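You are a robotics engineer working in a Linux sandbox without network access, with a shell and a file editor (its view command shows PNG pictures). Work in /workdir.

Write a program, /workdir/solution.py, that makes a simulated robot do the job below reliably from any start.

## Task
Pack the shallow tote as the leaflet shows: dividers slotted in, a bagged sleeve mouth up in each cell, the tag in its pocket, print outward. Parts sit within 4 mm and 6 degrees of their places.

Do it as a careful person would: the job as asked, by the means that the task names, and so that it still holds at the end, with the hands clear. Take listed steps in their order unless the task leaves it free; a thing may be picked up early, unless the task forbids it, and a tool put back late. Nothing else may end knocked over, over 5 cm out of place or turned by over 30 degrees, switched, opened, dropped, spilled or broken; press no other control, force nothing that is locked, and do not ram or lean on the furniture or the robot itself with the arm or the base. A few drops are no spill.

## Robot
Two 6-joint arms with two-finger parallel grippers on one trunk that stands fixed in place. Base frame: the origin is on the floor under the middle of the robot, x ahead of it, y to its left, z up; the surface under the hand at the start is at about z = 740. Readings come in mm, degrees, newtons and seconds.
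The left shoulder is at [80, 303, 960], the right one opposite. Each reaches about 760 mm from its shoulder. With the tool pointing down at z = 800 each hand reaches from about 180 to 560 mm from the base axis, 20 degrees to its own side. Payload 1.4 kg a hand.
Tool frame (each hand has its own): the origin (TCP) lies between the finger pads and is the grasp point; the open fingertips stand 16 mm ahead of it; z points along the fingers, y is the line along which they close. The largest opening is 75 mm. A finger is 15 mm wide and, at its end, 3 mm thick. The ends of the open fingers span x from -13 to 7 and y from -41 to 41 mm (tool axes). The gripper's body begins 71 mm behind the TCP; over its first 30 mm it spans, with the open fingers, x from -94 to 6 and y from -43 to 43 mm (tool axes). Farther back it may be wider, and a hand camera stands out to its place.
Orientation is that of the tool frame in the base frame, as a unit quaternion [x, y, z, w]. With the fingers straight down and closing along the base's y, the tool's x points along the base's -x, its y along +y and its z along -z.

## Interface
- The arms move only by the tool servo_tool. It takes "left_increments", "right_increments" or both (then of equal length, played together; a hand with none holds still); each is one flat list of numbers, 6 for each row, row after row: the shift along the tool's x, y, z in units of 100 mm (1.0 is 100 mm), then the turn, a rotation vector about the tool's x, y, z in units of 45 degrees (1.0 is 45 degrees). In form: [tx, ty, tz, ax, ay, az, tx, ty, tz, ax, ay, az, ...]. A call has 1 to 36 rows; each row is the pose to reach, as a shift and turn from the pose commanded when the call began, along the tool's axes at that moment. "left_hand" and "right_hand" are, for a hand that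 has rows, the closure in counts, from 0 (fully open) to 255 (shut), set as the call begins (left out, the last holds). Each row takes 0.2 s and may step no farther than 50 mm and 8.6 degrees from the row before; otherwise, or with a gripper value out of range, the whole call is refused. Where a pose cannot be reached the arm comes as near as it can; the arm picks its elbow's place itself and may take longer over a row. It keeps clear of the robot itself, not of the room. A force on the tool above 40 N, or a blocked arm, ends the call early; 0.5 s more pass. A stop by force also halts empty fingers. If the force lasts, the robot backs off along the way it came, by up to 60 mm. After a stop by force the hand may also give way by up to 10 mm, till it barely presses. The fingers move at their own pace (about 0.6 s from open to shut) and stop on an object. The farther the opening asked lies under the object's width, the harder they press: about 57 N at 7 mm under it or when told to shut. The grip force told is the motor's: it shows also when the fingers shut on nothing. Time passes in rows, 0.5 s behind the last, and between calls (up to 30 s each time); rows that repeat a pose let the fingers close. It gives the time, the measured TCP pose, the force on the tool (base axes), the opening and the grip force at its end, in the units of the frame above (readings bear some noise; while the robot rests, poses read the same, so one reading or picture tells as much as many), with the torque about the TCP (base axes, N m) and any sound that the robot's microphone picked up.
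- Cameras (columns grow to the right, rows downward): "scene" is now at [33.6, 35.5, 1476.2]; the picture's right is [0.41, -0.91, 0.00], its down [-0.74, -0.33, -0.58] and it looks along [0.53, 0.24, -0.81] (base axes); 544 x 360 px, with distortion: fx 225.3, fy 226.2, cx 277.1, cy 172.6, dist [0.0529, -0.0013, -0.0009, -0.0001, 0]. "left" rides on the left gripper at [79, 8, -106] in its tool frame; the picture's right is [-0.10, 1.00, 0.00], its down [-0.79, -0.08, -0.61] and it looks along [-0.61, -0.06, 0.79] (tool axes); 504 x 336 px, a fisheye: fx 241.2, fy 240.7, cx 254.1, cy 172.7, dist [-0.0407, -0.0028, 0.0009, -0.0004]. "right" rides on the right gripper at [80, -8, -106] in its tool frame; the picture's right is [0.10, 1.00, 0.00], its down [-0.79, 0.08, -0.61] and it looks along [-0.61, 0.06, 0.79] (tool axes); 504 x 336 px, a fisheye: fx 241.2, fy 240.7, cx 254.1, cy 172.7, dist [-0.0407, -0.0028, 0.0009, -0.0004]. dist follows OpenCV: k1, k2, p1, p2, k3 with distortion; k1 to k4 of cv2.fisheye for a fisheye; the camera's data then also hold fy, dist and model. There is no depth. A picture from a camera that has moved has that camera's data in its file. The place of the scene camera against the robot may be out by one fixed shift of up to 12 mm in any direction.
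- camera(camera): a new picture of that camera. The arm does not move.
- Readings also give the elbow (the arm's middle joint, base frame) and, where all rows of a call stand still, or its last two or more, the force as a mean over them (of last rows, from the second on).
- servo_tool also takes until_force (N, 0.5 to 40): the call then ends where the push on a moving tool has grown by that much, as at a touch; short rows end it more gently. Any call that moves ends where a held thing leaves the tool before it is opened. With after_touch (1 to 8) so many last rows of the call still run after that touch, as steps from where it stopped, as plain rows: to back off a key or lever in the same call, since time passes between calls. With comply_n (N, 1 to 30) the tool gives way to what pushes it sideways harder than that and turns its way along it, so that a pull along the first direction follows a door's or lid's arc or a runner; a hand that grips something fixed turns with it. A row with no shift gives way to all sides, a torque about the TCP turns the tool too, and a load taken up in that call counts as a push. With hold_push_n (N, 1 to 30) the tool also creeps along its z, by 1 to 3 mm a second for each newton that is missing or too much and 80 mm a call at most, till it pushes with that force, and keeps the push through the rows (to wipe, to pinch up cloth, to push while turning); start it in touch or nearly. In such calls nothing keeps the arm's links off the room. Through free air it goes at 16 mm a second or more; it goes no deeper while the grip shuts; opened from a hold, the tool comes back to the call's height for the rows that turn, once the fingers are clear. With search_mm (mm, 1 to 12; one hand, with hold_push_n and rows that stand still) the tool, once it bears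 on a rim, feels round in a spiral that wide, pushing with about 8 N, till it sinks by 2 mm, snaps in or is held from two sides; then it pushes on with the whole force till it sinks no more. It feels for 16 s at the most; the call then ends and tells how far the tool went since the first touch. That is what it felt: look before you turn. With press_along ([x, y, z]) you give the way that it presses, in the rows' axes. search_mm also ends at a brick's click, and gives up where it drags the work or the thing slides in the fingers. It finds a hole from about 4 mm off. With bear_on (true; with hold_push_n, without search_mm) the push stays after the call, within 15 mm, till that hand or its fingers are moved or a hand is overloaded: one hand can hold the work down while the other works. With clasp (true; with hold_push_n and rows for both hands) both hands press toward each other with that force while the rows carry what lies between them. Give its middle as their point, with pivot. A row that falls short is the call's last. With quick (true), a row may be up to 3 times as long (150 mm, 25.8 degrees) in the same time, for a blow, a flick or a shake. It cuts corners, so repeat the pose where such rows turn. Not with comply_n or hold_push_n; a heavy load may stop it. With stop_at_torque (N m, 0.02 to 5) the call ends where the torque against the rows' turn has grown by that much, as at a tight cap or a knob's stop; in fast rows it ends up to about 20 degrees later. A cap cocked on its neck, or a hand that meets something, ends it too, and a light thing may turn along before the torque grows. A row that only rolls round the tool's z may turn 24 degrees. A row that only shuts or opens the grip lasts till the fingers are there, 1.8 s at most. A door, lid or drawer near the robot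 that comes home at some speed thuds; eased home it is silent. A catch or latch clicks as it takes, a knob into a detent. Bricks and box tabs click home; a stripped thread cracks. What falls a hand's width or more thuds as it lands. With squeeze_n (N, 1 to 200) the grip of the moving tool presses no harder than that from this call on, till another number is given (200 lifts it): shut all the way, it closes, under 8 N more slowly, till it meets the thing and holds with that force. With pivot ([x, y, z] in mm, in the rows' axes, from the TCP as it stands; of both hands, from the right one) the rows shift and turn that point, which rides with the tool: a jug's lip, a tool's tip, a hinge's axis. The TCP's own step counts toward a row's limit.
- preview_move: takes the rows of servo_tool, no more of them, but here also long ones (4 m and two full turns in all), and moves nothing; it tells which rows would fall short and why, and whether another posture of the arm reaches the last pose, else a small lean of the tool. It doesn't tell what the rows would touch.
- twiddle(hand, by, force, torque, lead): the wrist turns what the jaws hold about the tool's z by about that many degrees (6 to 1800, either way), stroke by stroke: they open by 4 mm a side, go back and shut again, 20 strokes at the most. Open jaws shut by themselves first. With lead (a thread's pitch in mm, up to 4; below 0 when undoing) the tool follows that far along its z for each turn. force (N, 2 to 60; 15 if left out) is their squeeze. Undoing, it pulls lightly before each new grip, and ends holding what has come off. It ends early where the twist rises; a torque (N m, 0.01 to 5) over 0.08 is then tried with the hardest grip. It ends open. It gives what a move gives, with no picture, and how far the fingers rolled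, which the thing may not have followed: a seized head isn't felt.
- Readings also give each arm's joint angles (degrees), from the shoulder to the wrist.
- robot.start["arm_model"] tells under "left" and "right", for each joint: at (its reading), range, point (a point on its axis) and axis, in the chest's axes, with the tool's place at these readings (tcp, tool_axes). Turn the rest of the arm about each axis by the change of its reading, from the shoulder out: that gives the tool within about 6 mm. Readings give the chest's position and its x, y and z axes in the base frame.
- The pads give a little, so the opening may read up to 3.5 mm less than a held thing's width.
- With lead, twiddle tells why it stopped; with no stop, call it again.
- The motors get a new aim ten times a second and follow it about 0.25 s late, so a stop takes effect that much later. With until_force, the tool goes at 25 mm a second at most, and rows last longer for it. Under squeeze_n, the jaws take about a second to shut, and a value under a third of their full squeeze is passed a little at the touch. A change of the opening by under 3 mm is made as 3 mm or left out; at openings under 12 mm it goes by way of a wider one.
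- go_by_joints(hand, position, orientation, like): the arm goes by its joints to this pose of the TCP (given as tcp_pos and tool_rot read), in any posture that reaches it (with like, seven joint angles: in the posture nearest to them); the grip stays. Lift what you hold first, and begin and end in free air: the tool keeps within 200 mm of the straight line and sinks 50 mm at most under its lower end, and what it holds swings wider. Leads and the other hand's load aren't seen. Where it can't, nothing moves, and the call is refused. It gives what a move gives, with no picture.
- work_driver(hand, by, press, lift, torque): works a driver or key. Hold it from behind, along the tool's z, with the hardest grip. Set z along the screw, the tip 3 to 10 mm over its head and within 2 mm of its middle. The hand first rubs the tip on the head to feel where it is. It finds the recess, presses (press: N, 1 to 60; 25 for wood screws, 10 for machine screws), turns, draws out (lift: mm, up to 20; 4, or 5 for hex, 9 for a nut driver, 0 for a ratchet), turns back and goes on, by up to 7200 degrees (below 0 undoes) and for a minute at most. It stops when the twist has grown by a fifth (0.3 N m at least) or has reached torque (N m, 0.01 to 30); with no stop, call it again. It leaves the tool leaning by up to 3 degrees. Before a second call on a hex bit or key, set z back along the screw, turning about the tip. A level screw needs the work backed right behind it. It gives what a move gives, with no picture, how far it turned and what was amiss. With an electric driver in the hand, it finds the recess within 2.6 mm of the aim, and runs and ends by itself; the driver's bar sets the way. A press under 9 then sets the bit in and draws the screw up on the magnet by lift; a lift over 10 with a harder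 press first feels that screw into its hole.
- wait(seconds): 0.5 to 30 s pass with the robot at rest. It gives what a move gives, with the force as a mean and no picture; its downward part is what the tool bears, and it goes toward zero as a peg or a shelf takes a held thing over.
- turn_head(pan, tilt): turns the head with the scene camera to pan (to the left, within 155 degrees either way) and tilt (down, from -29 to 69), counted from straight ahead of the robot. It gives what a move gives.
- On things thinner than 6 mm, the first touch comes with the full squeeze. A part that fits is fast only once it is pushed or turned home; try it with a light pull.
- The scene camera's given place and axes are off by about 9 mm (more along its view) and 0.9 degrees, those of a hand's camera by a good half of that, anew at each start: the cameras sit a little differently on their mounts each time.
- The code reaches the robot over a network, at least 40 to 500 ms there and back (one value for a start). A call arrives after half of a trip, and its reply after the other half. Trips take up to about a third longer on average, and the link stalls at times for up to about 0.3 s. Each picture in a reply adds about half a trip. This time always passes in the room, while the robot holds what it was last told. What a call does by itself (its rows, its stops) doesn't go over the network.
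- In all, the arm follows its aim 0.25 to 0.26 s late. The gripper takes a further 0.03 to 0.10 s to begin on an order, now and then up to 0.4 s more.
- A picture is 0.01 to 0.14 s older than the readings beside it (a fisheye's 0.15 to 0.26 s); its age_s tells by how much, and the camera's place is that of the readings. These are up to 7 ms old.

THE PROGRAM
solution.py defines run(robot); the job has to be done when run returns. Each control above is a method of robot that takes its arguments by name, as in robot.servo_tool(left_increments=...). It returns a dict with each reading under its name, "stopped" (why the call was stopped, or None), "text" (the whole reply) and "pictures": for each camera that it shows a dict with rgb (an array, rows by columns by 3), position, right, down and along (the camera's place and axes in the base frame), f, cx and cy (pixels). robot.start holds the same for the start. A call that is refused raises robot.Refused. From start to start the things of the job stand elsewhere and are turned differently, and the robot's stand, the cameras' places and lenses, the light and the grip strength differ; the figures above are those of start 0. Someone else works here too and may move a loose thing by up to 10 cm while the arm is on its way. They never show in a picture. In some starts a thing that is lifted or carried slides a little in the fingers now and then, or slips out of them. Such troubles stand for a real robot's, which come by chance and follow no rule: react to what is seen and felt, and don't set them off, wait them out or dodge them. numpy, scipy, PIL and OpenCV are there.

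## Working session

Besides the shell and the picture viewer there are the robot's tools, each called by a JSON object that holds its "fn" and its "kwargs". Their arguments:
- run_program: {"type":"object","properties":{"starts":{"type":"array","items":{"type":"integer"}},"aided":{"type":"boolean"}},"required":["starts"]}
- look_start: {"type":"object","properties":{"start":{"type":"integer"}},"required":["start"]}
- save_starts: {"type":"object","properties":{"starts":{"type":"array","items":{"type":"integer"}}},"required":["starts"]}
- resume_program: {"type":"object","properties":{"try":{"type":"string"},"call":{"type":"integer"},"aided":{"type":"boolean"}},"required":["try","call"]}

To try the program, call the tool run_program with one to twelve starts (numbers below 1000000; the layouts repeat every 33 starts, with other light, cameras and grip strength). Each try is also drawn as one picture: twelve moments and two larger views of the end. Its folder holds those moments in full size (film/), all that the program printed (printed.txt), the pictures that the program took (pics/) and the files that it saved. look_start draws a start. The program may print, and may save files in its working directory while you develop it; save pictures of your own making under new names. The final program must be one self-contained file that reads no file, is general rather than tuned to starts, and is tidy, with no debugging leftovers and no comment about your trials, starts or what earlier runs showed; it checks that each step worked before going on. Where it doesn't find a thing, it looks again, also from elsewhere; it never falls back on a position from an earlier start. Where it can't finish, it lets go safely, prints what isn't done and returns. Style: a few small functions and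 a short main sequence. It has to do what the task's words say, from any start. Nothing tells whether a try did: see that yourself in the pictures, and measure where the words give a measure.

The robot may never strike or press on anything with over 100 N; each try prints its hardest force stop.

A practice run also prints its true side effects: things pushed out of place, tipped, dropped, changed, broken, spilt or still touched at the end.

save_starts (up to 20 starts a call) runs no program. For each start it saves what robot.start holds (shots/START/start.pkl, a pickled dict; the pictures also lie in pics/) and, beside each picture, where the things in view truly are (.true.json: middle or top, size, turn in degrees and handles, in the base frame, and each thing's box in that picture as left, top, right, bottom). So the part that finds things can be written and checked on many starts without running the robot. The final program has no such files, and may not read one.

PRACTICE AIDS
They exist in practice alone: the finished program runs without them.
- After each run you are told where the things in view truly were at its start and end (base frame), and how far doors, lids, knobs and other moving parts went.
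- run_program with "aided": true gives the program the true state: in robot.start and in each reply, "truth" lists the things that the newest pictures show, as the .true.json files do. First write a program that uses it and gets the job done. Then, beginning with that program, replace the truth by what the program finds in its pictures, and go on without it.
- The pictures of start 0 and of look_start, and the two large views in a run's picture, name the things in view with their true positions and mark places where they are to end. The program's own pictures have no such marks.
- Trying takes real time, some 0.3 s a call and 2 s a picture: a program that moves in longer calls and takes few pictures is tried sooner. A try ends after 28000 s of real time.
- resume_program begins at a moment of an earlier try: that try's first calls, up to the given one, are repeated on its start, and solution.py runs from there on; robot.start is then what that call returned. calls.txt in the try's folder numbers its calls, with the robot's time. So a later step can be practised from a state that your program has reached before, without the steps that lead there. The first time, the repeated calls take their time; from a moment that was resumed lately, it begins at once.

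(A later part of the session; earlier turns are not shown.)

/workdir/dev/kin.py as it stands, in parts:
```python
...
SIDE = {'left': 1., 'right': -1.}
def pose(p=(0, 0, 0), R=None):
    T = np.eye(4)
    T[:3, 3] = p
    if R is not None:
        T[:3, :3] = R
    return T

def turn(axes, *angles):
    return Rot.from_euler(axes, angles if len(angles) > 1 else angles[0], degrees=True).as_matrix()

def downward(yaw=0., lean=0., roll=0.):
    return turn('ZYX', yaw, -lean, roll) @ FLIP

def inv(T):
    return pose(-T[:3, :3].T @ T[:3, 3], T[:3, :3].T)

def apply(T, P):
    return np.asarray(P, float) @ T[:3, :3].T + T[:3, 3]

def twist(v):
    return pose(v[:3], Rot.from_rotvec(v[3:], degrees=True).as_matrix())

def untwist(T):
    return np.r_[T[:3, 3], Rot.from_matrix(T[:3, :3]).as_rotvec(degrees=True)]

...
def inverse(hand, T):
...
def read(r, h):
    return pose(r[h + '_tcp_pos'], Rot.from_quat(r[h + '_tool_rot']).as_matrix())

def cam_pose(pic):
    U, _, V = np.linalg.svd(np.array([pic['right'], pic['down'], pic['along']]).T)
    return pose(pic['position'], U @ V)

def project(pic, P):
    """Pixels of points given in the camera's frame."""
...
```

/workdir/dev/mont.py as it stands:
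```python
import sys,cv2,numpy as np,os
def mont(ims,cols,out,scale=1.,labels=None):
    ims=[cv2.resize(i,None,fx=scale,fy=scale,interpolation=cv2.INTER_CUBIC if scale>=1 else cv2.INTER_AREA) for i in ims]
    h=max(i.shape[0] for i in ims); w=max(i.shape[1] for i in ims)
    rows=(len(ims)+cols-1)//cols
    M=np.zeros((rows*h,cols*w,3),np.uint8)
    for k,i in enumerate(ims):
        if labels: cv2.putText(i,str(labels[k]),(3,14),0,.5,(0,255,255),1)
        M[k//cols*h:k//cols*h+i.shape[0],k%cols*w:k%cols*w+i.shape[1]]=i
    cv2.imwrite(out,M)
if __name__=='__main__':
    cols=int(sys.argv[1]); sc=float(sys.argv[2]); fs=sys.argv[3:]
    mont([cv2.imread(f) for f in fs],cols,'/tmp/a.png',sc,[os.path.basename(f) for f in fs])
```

```bash
cd /workdir; cat > dev/base1.py <<'E'
import pickle
class Arm:
    def __init__(s,robot,h):
        s.robot=robot; s.h=h; s.r=robot.start; s.cmd=read(s.r,h)
    def go(s,T,step=40.,tr=7.,hold=1,grip=None,quiet=False,**kw):
        D=untwist(inv(s.cmd)@T)
        n=max(1,int(np.ceil(max(np.linalg.norm(D[:3])/step,np.linalg.norm(D[3:])/tr))))
        if n+hold>36:
            s.go(s.cmd@twist(D/2),step,tr,0,grip,True)
            return s.go(T,step,tr,hold,grip,quiet,**kw)
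        rows=[D*min(k,n)/n/[100,100,100,45,45,45] for k in range(1,n+1+hold)]
        a={s.h+'_increments':[float(x) for x in np.ravel(rows)]}
        if grip is not None: a[s.h+'_hand']=int(grip)
        s.r=s.robot.servo_tool(**a,**kw)
        s.cmd=T.copy()
        M=read(s.r,s.h)
        if not quiet: print(s.h,'go',T[:3,3].round(1),'err',(M[:3,3]-T[:3,3]).round(1),'dq',(inverse(s.h,M)[0]-inverse(s.h,T)[0]).round(2),'F',s.r[s.h+'_ft_force'],'w',s.r[s.h+'_gripper_width'],s.r['stopped'])
        return s.r
N=[0]
def snap(robot,cam,tag='',arm=None):
    r=robot.camera(camera=cam)
    pickle.dump(dict(pic=r['pictures'][cam],truth=r.get('truth'),r={k:v for k,v in arm.r.items() if k not in('pictures','text','truth')} if arm else None,cmd=arm.cmd if arm else None,cam=cam),open('snap%03d_%s_%s.pkl'%(N[0],cam,tag),'wb')); N[0]+=1
    return r
def thing(r,name):
    return [t for t in r['truth'] if name in t['name']]
np.set_printoptions(suppress=True,linewidth=200)
E
cat dev/kin.py dev/base1.py > solution.py; cat >> solution.py <<'E'
def views(robot,A,c,n,rng):
    h=A.h; k=0
    while k<n:
        base=np.array([60,300*SIDE[h]])
        az=np.degrees(np.arctan2(*(c-base)[::-1]))
        R=downward(az+rng.uniform(-95,95),rng.uniform(-25,35),rng.uniform(-20,20))
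        cam=R@np.array([79,0,-106.]); al=R@np.array([-.42,0,.9])
        dist=rng.uniform(130,280)
        p=np.r_[c+rng.uniform(-60,60,2),780]-al*dist-cam
        T=pose(p,R); q,m=inverse(h,T)
        if m<10 or p[2]<845 or (p+cam)[2]<870 or abs(q[3])>83 or abs(q[5])>110 or p[0]>560 or p[0]<180 or abs(q[4])>70 or p[1]*SIDE[h]<-150: continue
        M=A.cmd.copy(); M[2,3]=max(M[2,3],900); 
        A.go(T,hold=2); snap(robot,h,'tote',A); k+=1
def run(robot):
    L=Arm(robot,'left'); R=Arm(robot,'right'); rng=np.random.default_rng(0)
    L.go(pose([250,450,1000],downward()))
    R.go(pose([380,-116,850],downward()))
    R.go(pose([300,-116,830],downward()))
    r=snap(robot,'scene','',R); c=np.array(thing(r,'blue tote')[0]['centre'][:2]); print(c)
    views(robot,R,c,26,rng)
    R.go(pose([250,-450,1000],downward()))
    views(robot,L,c,16,rng)
    L.go(pose([380,200,930],downward(-70,55)))
    for yaw,w in [(0,0),(0,255),(90,255),(90,0),(90,100)]:
        R.go(pose([440,10,840],downward(20+yaw,0)),grip=w,hold=5); snap(robot,'left','grip',R); snap(robot,'right','own',R)
    L.go(pose([250,450,1000],downward()))
    r=snap(robot,'scene','',R); t=thing(r,'blue tote')[0]; print(t)
    Tt=pose(t['centre'],turn('Z',t['yaw']))
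    p=apply(Tt,[80,-91,15])
    R.go(pose(p+[0,0,70],downward(t['yaw']+180,0)),grip=80)
    R.go(pose(p,downward(t['yaw']+180,0))); snap(robot,'right','wall',R)
    R.go(R.cmd,grip=255,hold=5); snap(robot,'right','wall',R)
    R.go(pose(p+[-60,20,0],downward(t['yaw']+180,0)),step=10);snap(robot,'right','wall',R)
    p=p+[-60,20,0]
    R.go(pose(p+[0,60,0],downward(t['yaw']+180+45,0)),step=10,tr=3);snap(robot,'right','wall',R)
    R.go(R.cmd,grip=80,hold=5)
    R.go(pose([0,0,100])@R.cmd); snap(robot,'scene','',R)
E
```

```text
(no output)
```

{"fn": "run_program", "kwargs": {"starts": [9], "aided": true}}

```text
start 9: the program ran to its end; ended at 206 s after 119 calls; force stops 0; side effects: cell sleeve1 on the floor; picture: runs/004_start9/film.png
truly, at the start (base frame, mm): shallow blue tote middle [411.0, -116.0, 770.0], turned -93.0 degrees; long divider middle [413.0, -316.0, 768.0], turned 2.0 degrees; cross divider middle [465.0, -362.0, 768.0], turned 2.0 degrees; cross divider middle [466.0, -410.0, 768.0], turned 2.0 degrees; cross divider middle [468.0, -458.0, 768.0], turned 2.0 degrees; green tote tag middle [302.0, -427.0, 783.0], turned -88.0 degrees; small bagged sleeve middle [446.0, 437.0, 755.0], turned 46.0 degrees; small bagged sleeve middle [232.0, 15.0, 755.0], turned 171.0 degrees; small bagged sleeve middle [275.0, 240.0, 755.0], turned 71.0 degrees; small bagged sleeve middle [366.0, 123.0, 755.0], turned -157.0 degrees; small bagged sleeve middle [357.0, 279.0, 755.0], turned 127.0 degrees; small bagged sleeve middle [469.0, 276.0, 755.0], turned 176.0 degrees; small bagged sleeve middle [540.0, 89.0, 755.0], turned 72.0 degrees; small bagged sleeve middle [258.0, 93.0, 755.0], turned -69.0 degrees; divider stand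 middle [413.0, -388.0, 753.0], turned -88.0 degrees
truly, at the end (base frame, mm): shallow blue tote middle [315.0, -11.0, 770.0], turned -64.0 degrees; long divider middle [413.0, -316.0, 768.0], turned 2.0 degrees; cross divider middle [465.0, -362.0, 768.0], turned 2.0 degrees; cross divider middle [466.0, -410.0, 768.0], turned 2.0 degrees; cross divider middle [468.0, -458.0, 768.0], turned 2.0 degrees; green tote tag middle [302.0, -427.0, 783.0], turned -88.0 degrees; small bagged sleeve middle [446.0, 437.0, 755.0], turned 46.0 degrees; small bagged sleeve middle [345.0, 27.0, 15.0], turned 96.0 degrees; small bagged sleeve middle [275.0, 240.0, 755.0], turned 71.0 degrees; small bagged sleeve middle [324.0, 190.0, 755.0], turned 135.0 degrees; small bagged sleeve middle [357.0, 279.0, 755.0], turned 127.0 degrees; small bagged sleeve middle [469.0, 276.0, 755.0], turned 176.0 degrees; small bagged sleeve middle [540.0, 89.0, 755.0], turned 72.0 degrees; small bagged sleeve middle [230.0, 143.0, 755.0], turned -121.0 degrees; divider stand middle [413.0, -388.0, 753.0], turned -88.0 degrees
 None
left go [ 289.2 -128.2  887.3] err [0.8 0.3 2.1] dq [ 0.21 -0.08 -0.34  0.27 -0.3  -0.19] F [-4.9, 13.1, -2.6] w 74.9 None
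left go [ 344.7 -110.2  864.5] err [0.6 1.1 1.4] dq [ 0.2  -0.27  0.14  0.11 -0.24  0.15] F [-0.4, 0.5, 0.6] w 74.9 None
left go [371.3 -62.5 849.2] err [ 1.3  1.5 -2.5] dq [ 0.16  0.35 -0.04 -0.05  0.19 -0.03] F [-5.0, 5.8, -0.9] w 74.9 None
left go [380.2 -57.7 904.8] err [-0.   0.4 -3.5] dq [ 0.09  0.7  -0.52  0.38 -0.18  0.48] F [-0.1, 0.2, -1.3] w 74.9 None
left go [443.5 -60.7 890.1] err [-0.1 -0.3  2.7] dq [-0.04 -0.08 -0.44  0.46  0.   -0.29] F [-1.9, 1.0, 1.1] w 74.9 None
left go [380. 200. 930.] err [2.4 1.3 1.7] dq [ 0.06 -0.11 -0.31 -0.15  0.43  0.29] F [1.7, 0.4, -0.5] w 74.9 None
right go [440.  10. 840.] err [ -6.4 -14.7  -1.4] dq [-0.9  -1.6   3.26 -0.63  0.01  0.35] F [1.7, 0.8, -1.6] w 74.9 None
right go [440.  10. 840.] err [ -4.3 -12.7  -0.5] dq [-0.89 -2.39  4.51 -1.91  0.1   0.35] F [-1.6, -0.6, -0.4] w 0.0 None
right go [440.  10. 840.] err [ -4.2 -13.    0. ] dq [-0.76 -4.34  8.31 -3.75 -0.05  0.04] F [2.2, 1.8, 0.0] w 0.0 None
right go [440.  10. 840.] err [ -4.5 -13.1   0.8] dq [-0.75 -4.64  8.69 -3.94 -0.02  0.03] F [-0.7, -0.7, -1.1] w 74.6 None
right go [440.  10. 840.] err [ -3.2 -11.7   4.4] dq [-0.71 -4.41  7.42 -3.15 -0.09 -0.  ] F [-1.1, -0.9, -0.9] w 45.5 None
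left go [ 250.  450. 1000.] err [ 1.4 -1.7 -2.3] dq [-0.35 -0.11  0.6  -0.62 -0.22  0.12] F [-0.6, -1.5, -1.2] w 74.9 None
{'name': 'shallow blue tote', 'centre': [411.0, -116.0, 770.0], 'size': [300.0, 208.0, 60.0], 'yaw': -93.0, 'tilt': 0, 'foot_top_z': [740.0, 800.0]}
right go [ 315.9 -191.1  855. ] err [-9.1 -9.7  3.5] dq [-0.64 -2.61  2.4   0.52 -0.19  0.4 ] F [1.0, 1.4, 0.4] w 51.5 None
right go [ 315.9 -191.1  785. ] err [-7.  -8.   6.8] dq [-0.61 -3.17  2.64  0.04 -0.12  0.28] F [0.4, -0.3, 1.1] w 51.5 None
right go [ 315.9 -191.1  785. ] err [-6.2 -7.8  5.9] dq [-0.63 -3.16  2.88 -0.57 -0.15  0.31] F [-1.0, 0.1, 0.3] w 16.9 None
right go [ 255.9 -171.1  785. ] err [ 6.6 -7.1  5.5] dq [-0.91 -2.69  1.96 -1.79 -2.05 -0.01] F [3.5, 0.8, 1.5] w 16.4 None
right go [ 255.9 -111.1  785. ] err [ 18.3 -16.3  10.3] dq [-2.6  -3.28  2.56 -3.78 -4.78 -7.63] F [2.5, -4.4, -0.7] w 15.9 None
right go [ 255.9 -111.1  785. ] err [  3.7 -11.3   6.5] dq [-1.02 -2.86  2.45 -1.51 -1.94 -3.56] F [0.6, -0.5, -0.3] w 51.7 None
right go [ 255.9 -111.1  885. ] err [ -3.3 -15.6   1.4] dq [-1.17 -2.58  2.56  0.12 -0.61 -1.66] F [0.1, -0.1, -0.6] w 52.0 None
```

```bash
cd /workdir/runs/004_start9; ls snap* | tr '\n' ' '; python3 - <<'E'
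import cv2,sys,pickle,glob
sys.path.insert(0,'/workdir/dev')
from mont import mont
fs=sorted(glob.glob('snap*grip*'))
fs=[fs[0],fs[2],fs[3]]+sorted(glob.glob('snap*own*'))[1:2]+sorted(glob.glob('snap*wall*'))[1:3]
mont([pickle.load(open(f,'rb'))['pic']['rgb'][...,::-1].copy() for f in fs],2,'/tmp/a.png',1.5,fs)
E
head -30 printed.txt | cut -c1-170
```

```text
snap000_scene_.pkl snap001_right_tote.pkl snap002_right_tote.pkl snap003_right_tote.pkl snap004_right_tote.pkl snap005_right_tote.pkl snap006_right_tote.pkl snap007_right_tote.pkl snap008_right_tote.pkl snap009_right_tote.pkl snap010_right_tote.pkl snap011_right_tote.pkl snap012_right_tote.pkl snap013_right_tote.pkl snap014_right_tote.pkl snap015_right_tote.pkl snap016_right_tote.pkl snap017_right_tote.pkl snap018_right_tote.pkl snap019_right_tote.pkl snap020_right_tote.pkl snap021_right_tote.pkl snap022_right_tote.pkl snap023_right_tote.pkl snap024_right_tote.pkl snap025_right_tote.pkl snap026_right_tote.pkl snap027_left_tote.pkl snap028_left_tote.pkl snap029_left_tote.pkl snap030_left_tote.pkl snap031_left_tote.pkl snap032_left_tote.pkl snap033_left_tote.pkl snap034_left_tote.pkl snap035_left_tote.pkl snap036_left_tote.pkl snap037_left_tote.pkl snap038_left_tote.pkl snap039_left_tote.pkl snap040_left_tote.pkl snap041_left_tote.pkl snap042_left_tote.pkl snap043_left_grip.pkl snap044_right_own.pkl snap045_left_grip.pkl snap046_right_own.pkl snap047_left_grip.pkl snap048_right_own.pkl snap049_left_grip.pkl snap050_right_own.pkl snap051_left_grip.pkl snap052_right_own.pkl snap053_scene_.pkl snap054_right_wall.pkl snap055_right_wall.pkl snap056_right_wall.pkl snap057_right_wall.pkl snap058_scene_.pkl left go [ 250.  450. 1000.] err [ 3.   3.6 -2.5] dq [ 0.03  0.68 -0.13 -0.86  0.48  0.2 ] F [-0.6, -0.3, -0.3] w 74.9 None
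right go [ 380. -116.  850.] err [-0.8 -0.2  3.3] dq [ 0.14 -0.3  -0.3   0.71 -0.2   0.2 ] F [0.1, 0.4, 0.2] w 74.9 None
right go [ 300. -116.  830.] err [-1.5 -0.7 -1.3] dq [ 0.11  0.27  0.03  0.18 -0.1   0.11] F [2.3, 1.6, -0.5] w 74.9 None
[ 411. -116.]
right go [ 400.5 -235.5  898.8] err [-0.   1.  -1.9] dq [ 0.17  0.22  0.16 -0.33 -0.07 -0.28] F [-1.0, 0.4, -1.7] w 74.9 None
right go [ 381.6 -142.7  885.5] err [ 0.3 -0.8  0.6] dq [-0.14 -0.47  0.5  -0.49  0.07  0.3 ] F [-5.8, -4.7, -1.5] w 74.9 None
right go [ 356.6 -109.1  913. ] err [ 1.2 -0.9  0.2] dq [ 0.   -0.09  0.09 -0.18 -0.43  0.22] F [-1.7, -2.3, -0.1] w 74.9 None
right go [431.5 -85.8 856.5] err [1.3 1.5 1.9] dq [ 0.14 -0.11 -0.3  -0.12 -0.18 -0.27] F [-2.7, -2.1, 0.2] w 74.9 None
right go [ 293.7 -123.4  896.7] err [ 1.5  1.  -0. ] dq [-0.31  0.55 -0.51  0.11  0.59  0.18] F [1.0, -0.6, 0.9] w 74.9 None
right go [ 458.  -160.8  864.5] err [0.1 2.1 1.1] dq [ 0.33 -0.21  0.1  -0.37 -0.14 -0.55] F [-4.9, -1.3, -0.1] w 74.9 None
right go [ 320.  -118.4  863.1] err [-0.6 -0.8 -0.8] dq [-0.27 -0.34  0.59 -0.62  0.48  0.25] F [-0.6, -1.4, 0.3] w 74.9 None
right go [ 386.2 -113.   846.4] err [ 0.4 -0.3  1.7] dq [ 0.03 -0.44  0.27 -0.29 -0.26 -0.21] F [-1.3, -0.6, 0.0] w 74.9 None
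right go [ 368.9 -174.4  862.2] err [0.6 1.1 1.1] dq [ 0.25 -0.13 -0.16  0.04 -0.16  0.11] F [-1.3, 0.0, 0.6] w 74.9 None
right go [ 438.7 -111.7  845. ] err [-0.1 -0.3  1.5] dq [-0.22 -0.45  0.34 -0.25  0.46 -0.19] F [0.5, -0.4, 0.8] w 74.9 None
right go [ 459.4 -164.8  871.7] err [-0.1  1.   1.6] dq [-0.   -0.54  0.42 -0.44  0.35 -0.16] F [-0.5, -0.5, 0.3] w 74.9 None
right go [314.4 -52.7 867.2] err [1.7 0.3 0.6] dq [-0.25 -0.18  0.09 -0.45  0.13  0.17] F [0.1, -1.3, 0.6] w 74.9 None
right go [ 382.6 -208.3  920. ] err [ 0.6 -0.7  1.1] dq [-0.   -0.34  0.22 -0.27 -0.27  0.21] F [-2.3, -0.1, -0.7] w 74.9 None
right go [ 411.8 -158.8  879.9] err [-1.   1.1 -0.6] dq [ 0.09 -0.16  0.27 -0.24  0.35 -0.04] F [-2.3, -1.5, -0.1] w 74.9 None
right go [ 320.9 -124.1  851.4] err [ 0.   0.3 -0.5] dq [ 0.01  0.33 -0.33  0.32  0.08  0.12] F [1.1, 0.0, -1.2] w 74.9 None
right go [ 402.  -186.   872.9] err [0.2 1.3 1.2] dq [ 0.34 -0.37  0.06 -0.15 -0.36 -0.17] F [-1.4, 0.8, -0.3] w 74.9 None
right go [ 320.6 -186.7  868.4] err [ 0.1  2.  -0. ] dq [ 0.32  0.37 -0.37  0.15 -0.09 -0.65] F [0.9, 0.9, -0.5] w 74.9 None
right go [ 406.8 -111.6  863.4] err [ 0.9 -3.6  0.7] dq [-0.52 -0.41  0.46 -0.31 -0.02 -0.11] F [-6.9, -3.7, -1.6] w 74.9 None
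right go [369.2 -55.5 904.2] err [ 0.3 -0.   2.2] dq [ 0.01 -0.33 -0.    0.03 -0.11 -0.03] F [-2.0, -1.5, -0.2] w 74.9 None
right go [ 394.9 -121.3  876.5] err [ 0.4 -0.1 -2.6] dq [ 0.02  0.55 -0.13 -0.08 -0.14  0.04] F [0.9, 0.4, -0.5] w 74.9 None
right go [ 423.  -148.   845.4] err [0.1 1.3 1.5] dq [ 0.13 -0.32  0.17 -0.27  0.09  0.13] F [-2.7, -0.2, 0.4] w 74.9 None
right go [ 370.  -134.7  880.7] err [ 2.  -1.2  0.3] dq [-0.36 -0.13  0.08 -0.36 -0.02 -0.06] F [-1.5, -0.8, -0.2] w 74.9 None
right go [ 333.  -111.1  862.2] err [ 2.2 -2.5 -2. ] dq [-0.38  0.7  -0.37  0.19 -0.38  0.04] F [2.0, 0.7, 0.7] w 74.9 None
right go [ 365.4 -150.4  913.9] err [ 1.   0.6 -2. ] dq [ 0.14  0.45 -0.17 -0.2  -0.16  0.1 ] F [0.9, 0.7, -0.2] w 74.9 None
right go [ 304.2 -121.3  874.7] err [ 0.5 -0.8 -1. ] dq [-0.38  0.1   0.13 -0.25  0.4   0.37] F [0.9, -0.2, 0.1] w 74.9 None
right go [ 447.1 -129.6  845.2] err [-1.7  0.6  1.8] dq [ 0.2  -0.67  0.64 -0.35 -0.12 -0.31] F [-2.2, -0.4, 0.3] w 74.9 None
```

View /tmp/a.png

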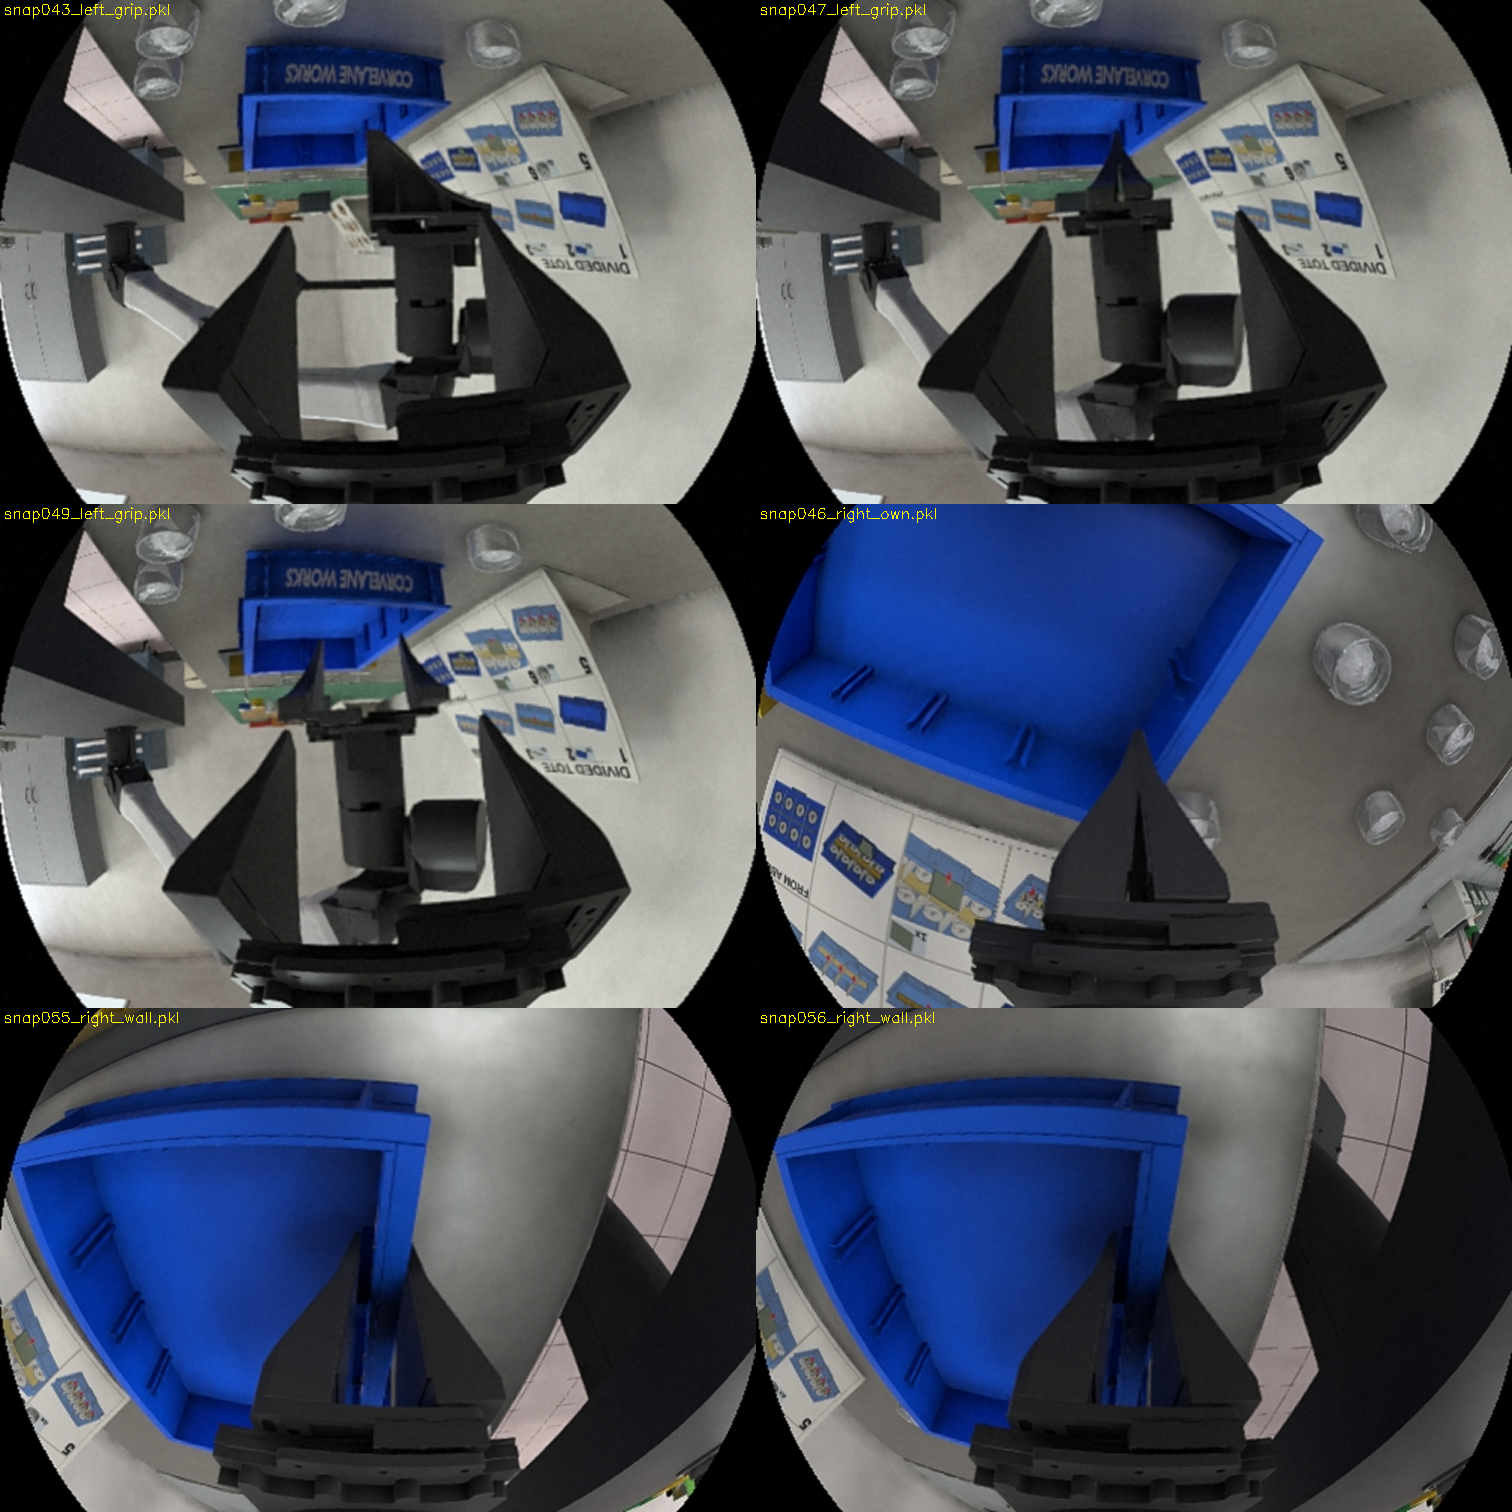

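```bash
cd /workdir/runs/004_start9; python3 - <<'E'
import cv2,sys,pickle,glob,numpy as np
sys.path.insert(0,'/workdir/dev')
from mont import mont
fs=sorted(glob.glob('snap*right_tote*'))
def enh(im):
    b=im[...,2].astype(np.float32)+im[...,1]
    return cv2.cvtColor(np.clip((b-50)*1.25,0,255).astype(np.uint8),cv2.COLOR_GRAY2BGR)
mont([enh(pickle.load(open(f,'rb'))['pic']['rgb']) for f in fs[:24]],4,'/tmp/a.png',.75,[f[4:7] for f in fs])
E
```

```text
(no output)
```

View /tmp/a.png

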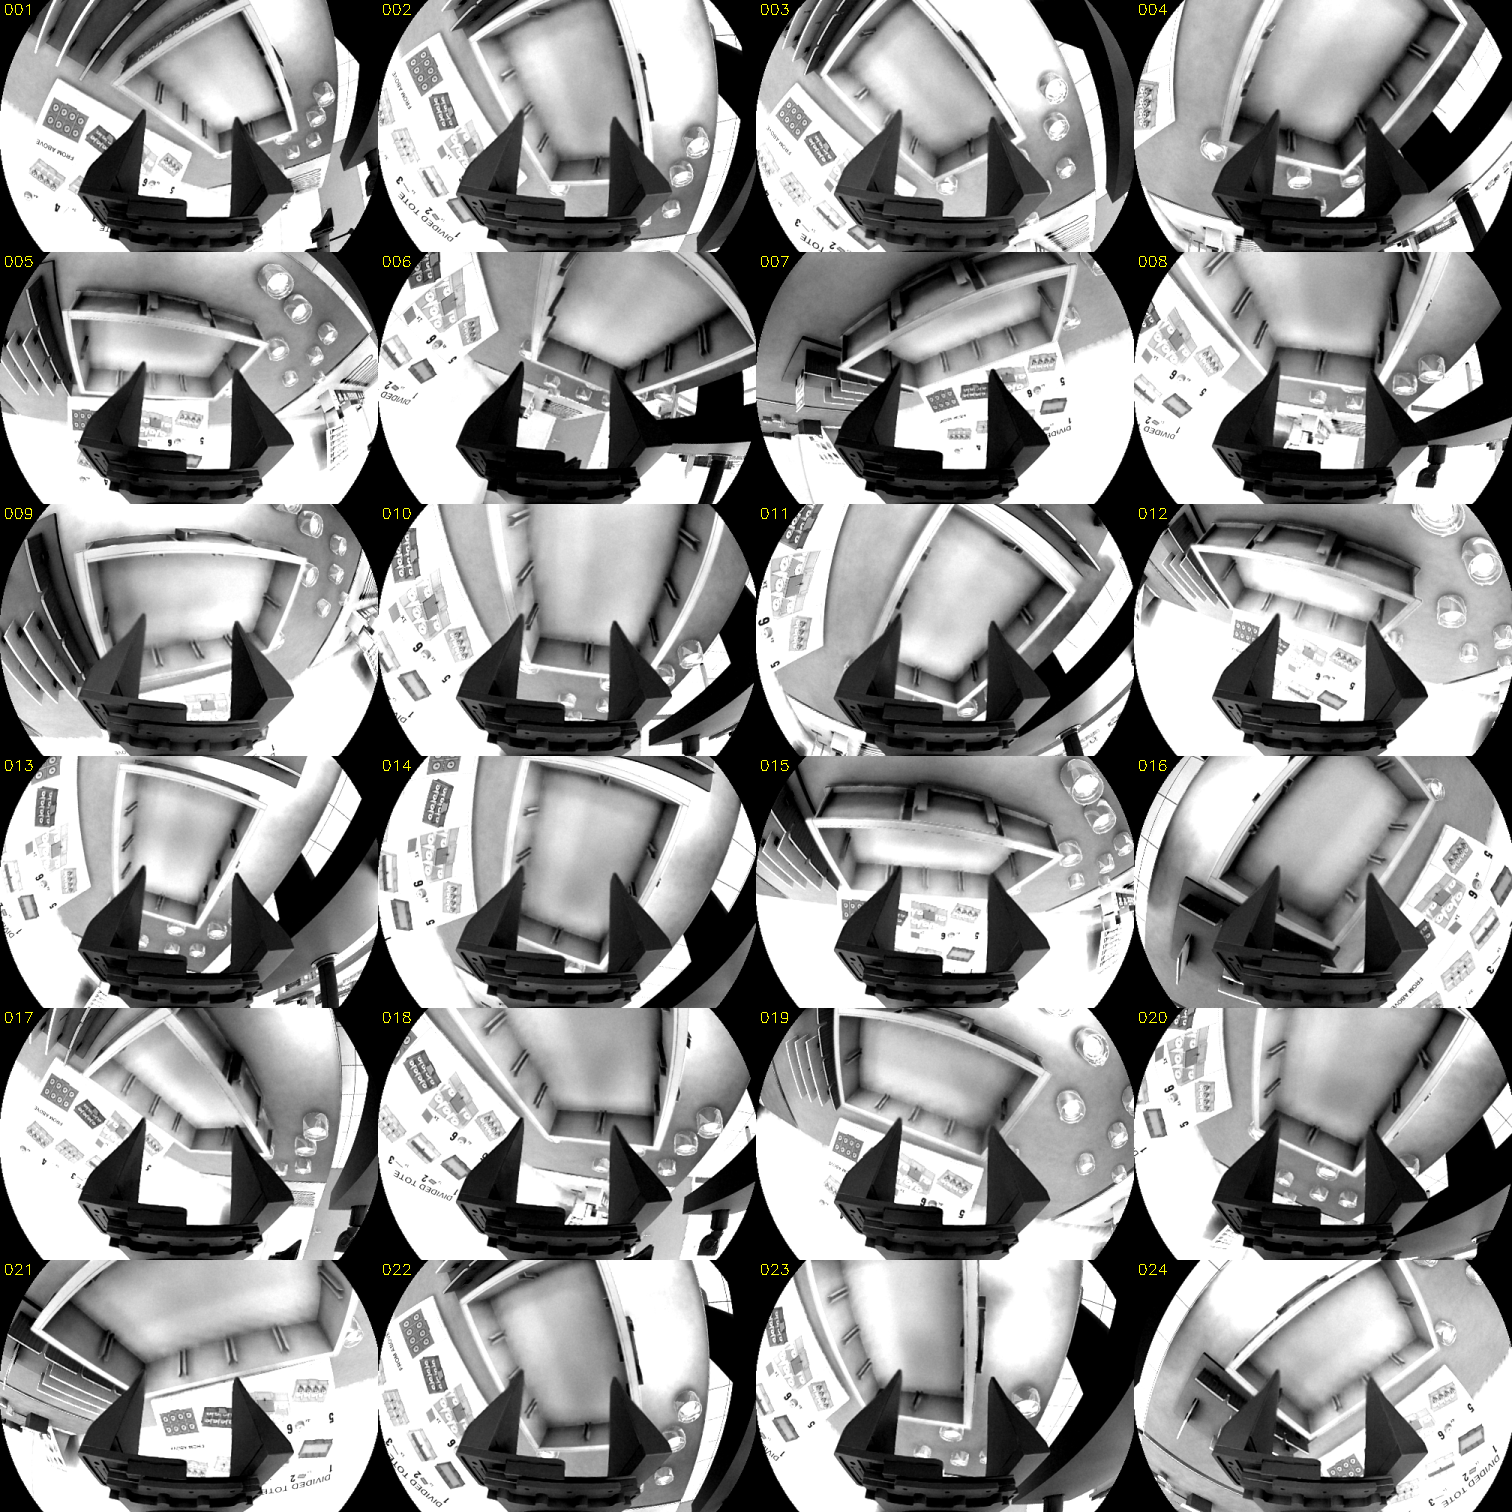

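```bash
cd /workdir; cat > dev/fit0.py <<'E'
from kin import *
def sample(img, uv):
    uv = np.asarray(uv, np.float32)
    return cv2.remap(img, uv[..., 0], uv[..., 1], cv2.INTER_LINEAR, borderMode=cv2.BORDER_REPLICATE)

def line(a, b, inward, spacing=5.):
    a, b = np.array(a, float), np.array(b, float)
    n = max(2, int(np.linalg.norm(b - a) / spacing))
    P = a + (b - a) * ((np.arange(n) + .5) / n)[:, None]
    return np.hstack([P, np.tile((b - a) / np.linalg.norm(b - a), (n, 1)), np.tile(inward, (n, 1))])

def find_edges(pic, img, ok, T, E, reach, least):
    """T object->camera. returns index, pixel, normal, strength"""
    C = apply(T, E[:, :3])
    uv = project(pic, C)
    t = project(pic, apply(T, E[:, :3] + E[:, 3:6])) - uv
    t /= np.linalg.norm(t, axis=1, keepdims=True) + 1e-9
    n = np.c_[-t[:, 1], t[:, 0]]
    n *= np.sign(((project(pic, apply(T, E[:, :3] + E[:, 6:9])) - uv) * n).sum(1))[:, None]
    s = np.arange(-reach - 1.5, reach + 1.6, .5)
    at = uv[:, None] + n[:, None] * s[None, :, None]
    prof = sum(sample(img, at + k * t[:, None]) for k in (-1, 0, 1)) / 3
    g = (prof[:, 3:] - prof[:, :-3])
    sm = (s[3:] + s[:-3]) / 2
    good = sample(ok, at)[:, 1:-2] > .99
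    h, w = img.shape
    good &= ((at[..., 0] > 2) & (at[..., 0] < w - 3) & (at[..., 1] > 2) & (at[..., 1] < h - 3))[:, 1:-2]
    peak = np.zeros_like(good)
    peak[:, 1:-1] = (g[:, 1:-1] >= g[:, :-2]) & (g[:, 1:-1] > g[:, 2:]) & good[:, 1:-1]
    score = np.where(peak, g, 0) * (1 - .5 * (sm / reach) ** 2)
    k = np.clip(score.argmax(1), 1, len(sm) - 2)
    i = np.arange(len(E))
    a, b, c = g[i, k - 1], g[i, k], g[i, k + 1]
    d = sm[k] + .25 * (a - c) / np.minimum(a - 2 * b + c, -1e-6)
    seen = good[:, len(sm) // 2] & (C[:, 2] > 5)
    keep = (score[i, k] > least) & (C[:, 2] > 5)
    return keep, uv + n * d[:, None], n, b, seen

def solve(pic, T, P, uv, n, w, T0, sig, scale, iters=4):
    """T = T0 @ twist(x)"""
    for _ in range(iters):
        f = lambda M: ((project(pic, apply(M, P)) - uv) * n).sum(1)
        r = f(T)
        J = np.array([(f(T @ twist(e * .01)) - r) / .01 for e in np.eye(6)]).T
        W = w / (1 + (r / scale) ** 2) ** 2
        x = untwist(inv(T0) @ T)
        H = J.T @ (J * W[:, None]) + np.diag(1 / sig ** 2)
        T = T @ twist(-np.linalg.solve(H, J.T @ (W * r) + x / sig ** 2))
    return T, f(T), H

def free_mask(pic):
    rgb = pic['rgb'].astype(np.float32)
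    dark = (cv2.GaussianBlur(rgb, (0, 0), 1).max(2) < 62).astype(np.uint8)
    return 1 - cv2.dilate(dark, np.ones((5, 5), np.uint8)).astype(np.float32)
E
cat > /tmp/t.py <<'E'
import sys,pickle,glob; sys.path.insert(0,'/workdir/dev')
from fit0 import *
from mont import mont
np.set_printoptions(precision=2,suppress=True,linewidth=160)
G=dict(L=150,W=100,l=139,w=89,H=60,fl=145,fw=95)
def edges(c,G,fine):
    E=[]
    for ax,sg in [(0,1),(0,-1),(1,1),(1,-1)]:
        def seg(d,z,half,inw):
            a=np.zeros(3);b=np.zeros(3);a[ax]=b[ax]=sg*d;a[1-ax]=-half;b[1-ax]=half;a[2]=b[2]=z
            i=np.zeros(3);i[ax]=sg*inw
            return line(a,b,i)
        o,i_,oo,ii,f,ff=(G['L'],G['l'],G['W'],G['w'],G['fl'],G['fw']) if ax==0 else (G['W'],G['w'],G['L'],G['l'],G['fw'],G['fl'])
        cc=c[ax]*sg
        e=seg(o,G['H'],oo-3,-1)
        if ax==1 and sg==-1 and cc>o-40: e=e[abs(e[:,0])>48]
        if cc<o or fine: E.append(np.c_[e,np.full(len(e),ax if cc<o else 6+ax)])
        if cc>o+25:
            e=seg(f,0,ff-3,-1)
            if ax==1 and sg==-1: e=e[abs(e[:,0])>55]
            E.append(np.c_[e,np.full(len(e),2+ax)])
        if cc<i_-15 and fine:
            e=seg(i_,G['H'],ii-3,1); E.append(np.c_[e,np.full(len(e),4+ax)])
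    return np.vstack(E)
def fit(pic,Tt,G):
    rgb=pic['rgb'].astype(np.float32); img=cv2.GaussianBlur(rgb[...,2]-rgb[...,0],(0,0),.6); ok=free_mask(pic)
    bl=cv2.GaussianBlur((img/(rgb[...,2]+10)>.5).astype(np.float32)*100,(0,0),1)
    T0=inv(cam_pose(pic))@Tt;T=T0.copy()
    for reach,fine in [(35,0),(20,0),(10,0),(5,0),(4,1),(2.5,1),(2,1)]:
        E=edges(inv(T)[:3,3],G,fine)
        k,uv,n,b,seen=find_edges(pic,img if fine else bl,ok,T,E,reach,8)
        T,r,H=solve(pic,T,E[k,:3],uv[k],n[k],np.where(E[k,9]>=6,.01,1.),T0,np.array([20,20,20,5,5,5.]),reach/3)
    return T,E[k],uv[k],n[k],r,H
if __name__=='__main__':
  Tt=pose([411,-116,740],turn('Z',-93))@pose([0,4,0])
  fs=sorted(glob.glob('/workdir/runs/004_start9/snap*_tote*'))
  D=[pickle.load(open(f,'rb')) for f in fs]
  for it in range(3):
    out=[fit(d['pic'],Tt,G) for d in D]
    # joint geometry update
    keys=['l','w','fl','fw','W']; A=np.zeros((5,5));b=np.zeros(5)
    for d,(T,E,uv,n,r,H) in zip(D,out):
        f=lambda M,P:((project(d['pic'],apply(M,P))-uv)*n).sum(1)
        P=E[:,:3]; J=[(f(T@twist(e*.01),P)-r)/.01 for e in np.eye(6)]
        for kind,ax in [(4,0),(5,1),(2,0),(3,1),(1,1)]:
            Q=P.copy(); m=E[:,9]==kind; Q[m,ax]+=.01*np.sign(Q[m,ax]); J.append((f(T,Q)-r)/.01)
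        J=np.array(J).T; W=(E[:,9]<6)/(1+(r/.7)**2)**2
        Hh=J.T@(J*W[:,None]);g=J.T@(W*r); K=np.linalg.inv(Hh[:6,:6]+np.eye(6)*.01)
        A+=Hh[6:,6:]-Hh[6:,:6]@K@Hh[:6,6:]; b+=g[6:]-Hh[6:,:6]@K@g[:6]
    for kk,x in zip(keys,-np.linalg.solve(A,b)): G[kk]+=x
    print(G)
  for d,(T,E,uv,n,r,H) in zip(D,out):
    e=untwist(inv(cam_pose(d['pic']))@Tt@inv(T))
    print(d['cam'],len(r),'med %.2f'%np.median(abs(r)),e,np.sqrt(np.diag(np.linalg.inv(H)))*.5)
  E=np.vstack([o[1] for o in out]);r=np.concatenate([o[4] for o in out])
  for k in range(8): print(k,(E[:,9]==k).sum(),np.median(r[E[:,9]==k]).round(2),np.median(abs(r[E[:,9]==k])).round(2))
  pickle.dump([(d,o[0]) for d,o in zip(D,out)],open('/tmp/fits.pkl','wb'))
E
python3 /tmp/t.py
```

```text
{'L': 150, 'W': np.float64(99.87660200687189), 'l': np.float64(138.08556278186268), 'w': np.float64(88.33470612855453), 'H': 60, 'fl': np.float64(146.02650856416258), 'fw': np.float64(95.69733997250138)}
{'L': 150, 'W': np.float64(99.86039527726919), 'l': np.float64(137.95700843368235), 'w': np.float64(88.19772858764036), 'H': 60, 'fl': np.float64(146.73245064999352), 'fw': np.float64(96.17247595348262)}
{'L': 150, 'W': np.float64(99.85718377884817), 'l': np.float64(137.92759610542544), 'w': np.float64(88.16572998676705), 'H': 60, 'fl': np.float64(147.11203962328517), 'fw': np.float64(96.47320537255642)}
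right 191 med 0.09 [ 7.33 -3.09 -6.99 -1.46 -1.76  1.61] [0.16 0.12 0.17 0.13 0.07 0.05]
right 143 med 0.08 [ 6.74 -3.9  -6.15 -1.31 -1.62  2.52] [0.11 0.16 0.24 0.18 0.08 0.06]
right 161 med 0.09 [ 6.3  -5.3  -5.   -1.74 -1.48  2.54] [0.11 0.28 0.22 0.18 0.16 0.13]
right 144 med 0.07 [ 6.31 -3.44 -4.24 -0.98 -2.42  1.3 ] [0.21 0.09 0.13 0.12 0.08 0.07]
right 154 med 0.13 [ 4.09 -2.86 -8.88 -1.37 -0.73  2.47] [0.57 0.28 0.26 0.27 0.19 0.36]
right 144 med 0.08 [ 6.2  -0.63 -7.99 -0.58 -1.83  0.96] [0.94 0.06 0.17 0.16 0.07 0.05]
right 168 med 0.09 [ 5.88 -1.02 -7.78 -0.52 -1.06  2.89] [0.18 0.63 0.11 0.09 0.07 0.11]
right 162 med 0.09 [ 5.56 -1.08 -6.76 -1.02 -1.61  1.45] [0.68 0.05 0.14 0.14 0.06 0.04]
right 186 med 0.21 [ 1.35 -2.82 -4.74 -1.47 -0.23  2.43] [0.09 0.13 0.15 0.1  0.09 0.06]
right 153 med 0.06 [ 7.   -4.01 -6.89 -1.17 -2.08  1.82] [0.37 0.06 0.08 0.15 0.07 0.05]
right 182 med 0.08 [ 7.97 -2.86 -5.   -1.   -2.34  1.57] [0.07 0.13 0.2  0.16 0.07 0.05]
right 163 med 0.09 [ 6.63 -2.15 -6.5  -0.45 -1.24  2.89] [0.16 0.77 0.15 0.1  0.09 0.14]
right 281 med 0.11 [ 8.88  1.52 -4.48 -0.6  -2.41  1.09] [0.12 0.1  0.12 0.21 0.08 0.04]
right 197 med 0.08 [ 8.18 -3.35 -6.25 -1.08 -2.11  2.15] [0.06 0.09 0.09 0.14 0.06 0.04]
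right 150 med 0.10 [ 6.21 -4.07 -9.33 -1.51 -1.04  2.5 ] [0.18 0.39 0.09 0.07 0.09 0.11]
right 147 med 0.07 [ 0.67 -2.92 -8.17 -1.    0.19  2.57] [0.15 0.11 0.2  0.2  0.09 0.05]
right 155 med 0.12 [ 7.58 -0.9  -8.56 -1.25 -1.88  1.94] [0.78 0.77 0.43 0.18 0.14 0.36]
right 173 med 0.10 [ 6.75 -1.84 -7.09 -1.14 -1.96  1.53] [0.45 0.06 0.14 0.1  0.06 0.05]
right 184 med 0.11 [ 6.84 -0.83 -3.76 -0.31 -1.36  3.09] [0.1  0.15 0.13 0.11 0.09 0.08]
right 175 med 0.08 [ 7.29 -0.78 -6.47 -0.83 -1.99  1.42] [0.22 0.06 0.12 0.11 0.08 0.05]
right 139 med 0.05 [ 4.18 -1.76 -8.04 -0.57 -0.69  2.88] [0.25 0.31 0.08 0.11 0.09 0.15]
right 141 med 0.09 [ 7.47 -4.47 -5.46 -1.42 -1.79  2.57] [0.1  0.15 0.2  0.15 0.08 0.07]
right 124 med 0.06 [ 5.14 -3.76 -4.83 -1.38 -1.71  1.93] [2.32 1.17 1.01 0.34 0.38 0.5 ]
right 164 med 0.07 [ 3.66 -2.77 -7.51 -0.84 -0.38  2.69] [0.11 0.21 0.15 0.15 0.13 0.09]
right 196 med 0.11 [ 5.27 -4.02 -9.36 -0.98 -0.91  3.04] [0.14 0.14 0.09 0.06 0.09 0.08]
right 127 med 0.07 [ 6.48 -1.97 -6.67 -0.88 -1.87  1.18] [0.68 0.07 0.12 0.16 0.08 0.07]
left 200 med 0.20 [-6.66 -0.24  2.51 -0.2   1.85 -0.74] [0.62 0.09 0.16 0.13 0.1  0.06]
left 196 med 0.14 [-3.04 -1.15  2.6  -0.86  0.69 -1.25] [0.07 0.14 0.14 0.09 0.08 0.06]
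left 157 med 0.11 [-4.88 -4.17  2.85 -1.03  1.05 -1.26] [0.28 0.27 0.09 0.09 0.09 0.16]
left 135 med 0.08 [-7.6  -1.98  3.83 -0.17  1.68 -0.71] [0.36 0.06 0.15 0.12 0.1  0.05]
left 175 med 0.13 [-7.15 -0.56  4.04 -0.36  1.81 -0.32] [0.64 0.08 0.15 0.14 0.1  0.05]
left 190 med 0.09 [-8.63 -1.02  3.93  0.01  1.91 -0.91] [0.08 0.07 0.12 0.18 0.06 0.05]
left 178 med 0.23 [ -0.31 -13.42 -22.45  -1.8   -0.16  -1.97] [0.18 0.15 0.2  0.18 0.09 0.07]
left 148 med 0.09 [-2.29 -4.1   3.28 -0.31  0.72 -2.7 ] [0.13 0.47 0.15 0.1  0.08 0.09]
left 98 med 0.11 [ 0.38 -3.7  -6.72 -1.23  0.35 -1.41] [2.54 1.06 0.58 0.31 0.21 0.64]
left 174 med 0.21 [-7.72 -2.37  2.95 -1.12  1.39 -0.07] [0.24 0.11 0.18 0.14 0.06 0.05]
left 139 med 0.07 [-1.63 -1.73  3.81 -0.81  1.14 -1.36] [0.09 0.42 0.29 0.23 0.08 0.08]
left 183 med 0.13 [-3.73 -5.72  3.59 -0.75  0.6  -2.4 ] [0.1  0.19 0.15 0.08 0.08 0.07]
left 183 med 0.11 [-4.68 -4.46  3.04 -0.63  0.7  -2.45] [0.13 0.34 0.09 0.07 0.07 0.08]
left 204 med 0.15 [-5.17 -2.84  1.87 -1.11  0.77 -1.61] [0.16 0.19 0.11 0.07 0.1  0.07]
left 195 med 0.08 [-8.14 -0.32  4.94 -0.02  1.97 -1.09] [0.09 0.08 0.14 0.17 0.08 0.04]
left 186 med 0.16 [-4.24  0.85  4.44 -0.04  1.29 -0.48] [0.63 0.09 0.19 0.18 0.09 0.07]
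0 1530 0.03 0.09
1 2595 0.0 0.06
2 97 0.02 0.1
3 222 0.0 0.14
4 1375 0.05 0.14
5 688 0.04 0.15
6 166 -0.82 0.99
7 372 0.55 1.04
```

```bash
cd /workdir; cat > /tmp/r.py <<'E'
import sys,pickle,glob; sys.path.insert(0,'/workdir/dev')
from fit0 import *
F=pickle.load(open('/tmp/fits.pkl','rb'))
def rect(o,u,v,ur,vr,sel,ppm=5,lo=None):
    U,V=np.meshgrid(np.arange(ur[0],ur[1],1/ppm),np.arange(vr[1],vr[0],-1/ppm))
    P=np.array(o,float)+U[...,None]*np.array(u)+V[...,None]*np.array(v)
    L=[]
    for i,(d,T) in enumerate(F):
        if i in (32,34,22) or not sel(inv(T)[:3,3]): continue
        pic=d['pic'];uv=project(pic,apply(T,P)); rgb=pic['rgb'].astype(np.float32)
        im=cv2.remap(rgb[...,2]+rgb[...,1]*.5-rgb[...,0]*1.5,uv[...,0].astype('f'),uv[...,1].astype('f'),cv2.INTER_CUBIC)
        ok=(sample(free_mask(pic),uv)>.99)&(uv[...,0]>1)&(uv[...,0]<502)&(uv[...,1]>1)&(uv[...,1]<334)
        L.append(np.where(ok,im,np.nan))
    im=np.nanmedian(L,0); im=np.nan_to_num(im); a,b=np.percentile(im[im>40],[.3,99.7]) 
    im=cv2.cvtColor(np.clip((im-a+10)/(b-a+10)*255,0,255).astype(np.uint8),cv2.COLOR_GRAY2BGR)
    for x in range(int(np.ceil(ur[0]/10)*10),int(ur[1]),10):
        X=int((x-ur[0])*ppm); cv2.line(im,(X,0),(X,8),(0,0,255),1); cv2.putText(im,str(x),(X-8,20),0,.35,(0,0,255),1)
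    for y in range(int(np.ceil(vr[0]/10)*10),int(vr[1]),10):
        Y=int((vr[1]-y)*ppm); cv2.line(im,(0,Y),(8,Y),(0,0,255),1); cv2.putText(im,str(y),(10,Y+4),0,.35,(0,0,255),1)
    print(len(L)); return im
if __name__=='__main__':
    import warnings; warnings.simplefilter('ignore')
    ims=[rect([0,83,0],[1,0,0],[0,0,1],(-145,145),(-3,65),lambda c:c[1]<20),
     rect([0,-108,0],[1,0,0],[0,0,1],(-145,145),(-3,65),lambda c:c[1]<-150),
     np.hstack([rect([0,0,z],[1,0,0],[0,1,0],(-72.5,72.5),(-120,-75),lambda c:c[1]<-60) for z in (45,35)]),
     np.hstack([rect([-133,0,0],[0,1,0],[0,0,1],(-72.5,72.5),(-3,65),lambda c:c[0]>-50),rect([0,-100,0],[1,0,0],[0,0,1],(-72.5,72.5),(-3,65),lambda c:c[1]<-150)])]
    cv2.imwrite('/tmp/a.png',np.vstack(ims))
E
python3 /tmp/r.py
```

```text
32
11
24
24
26
11
```

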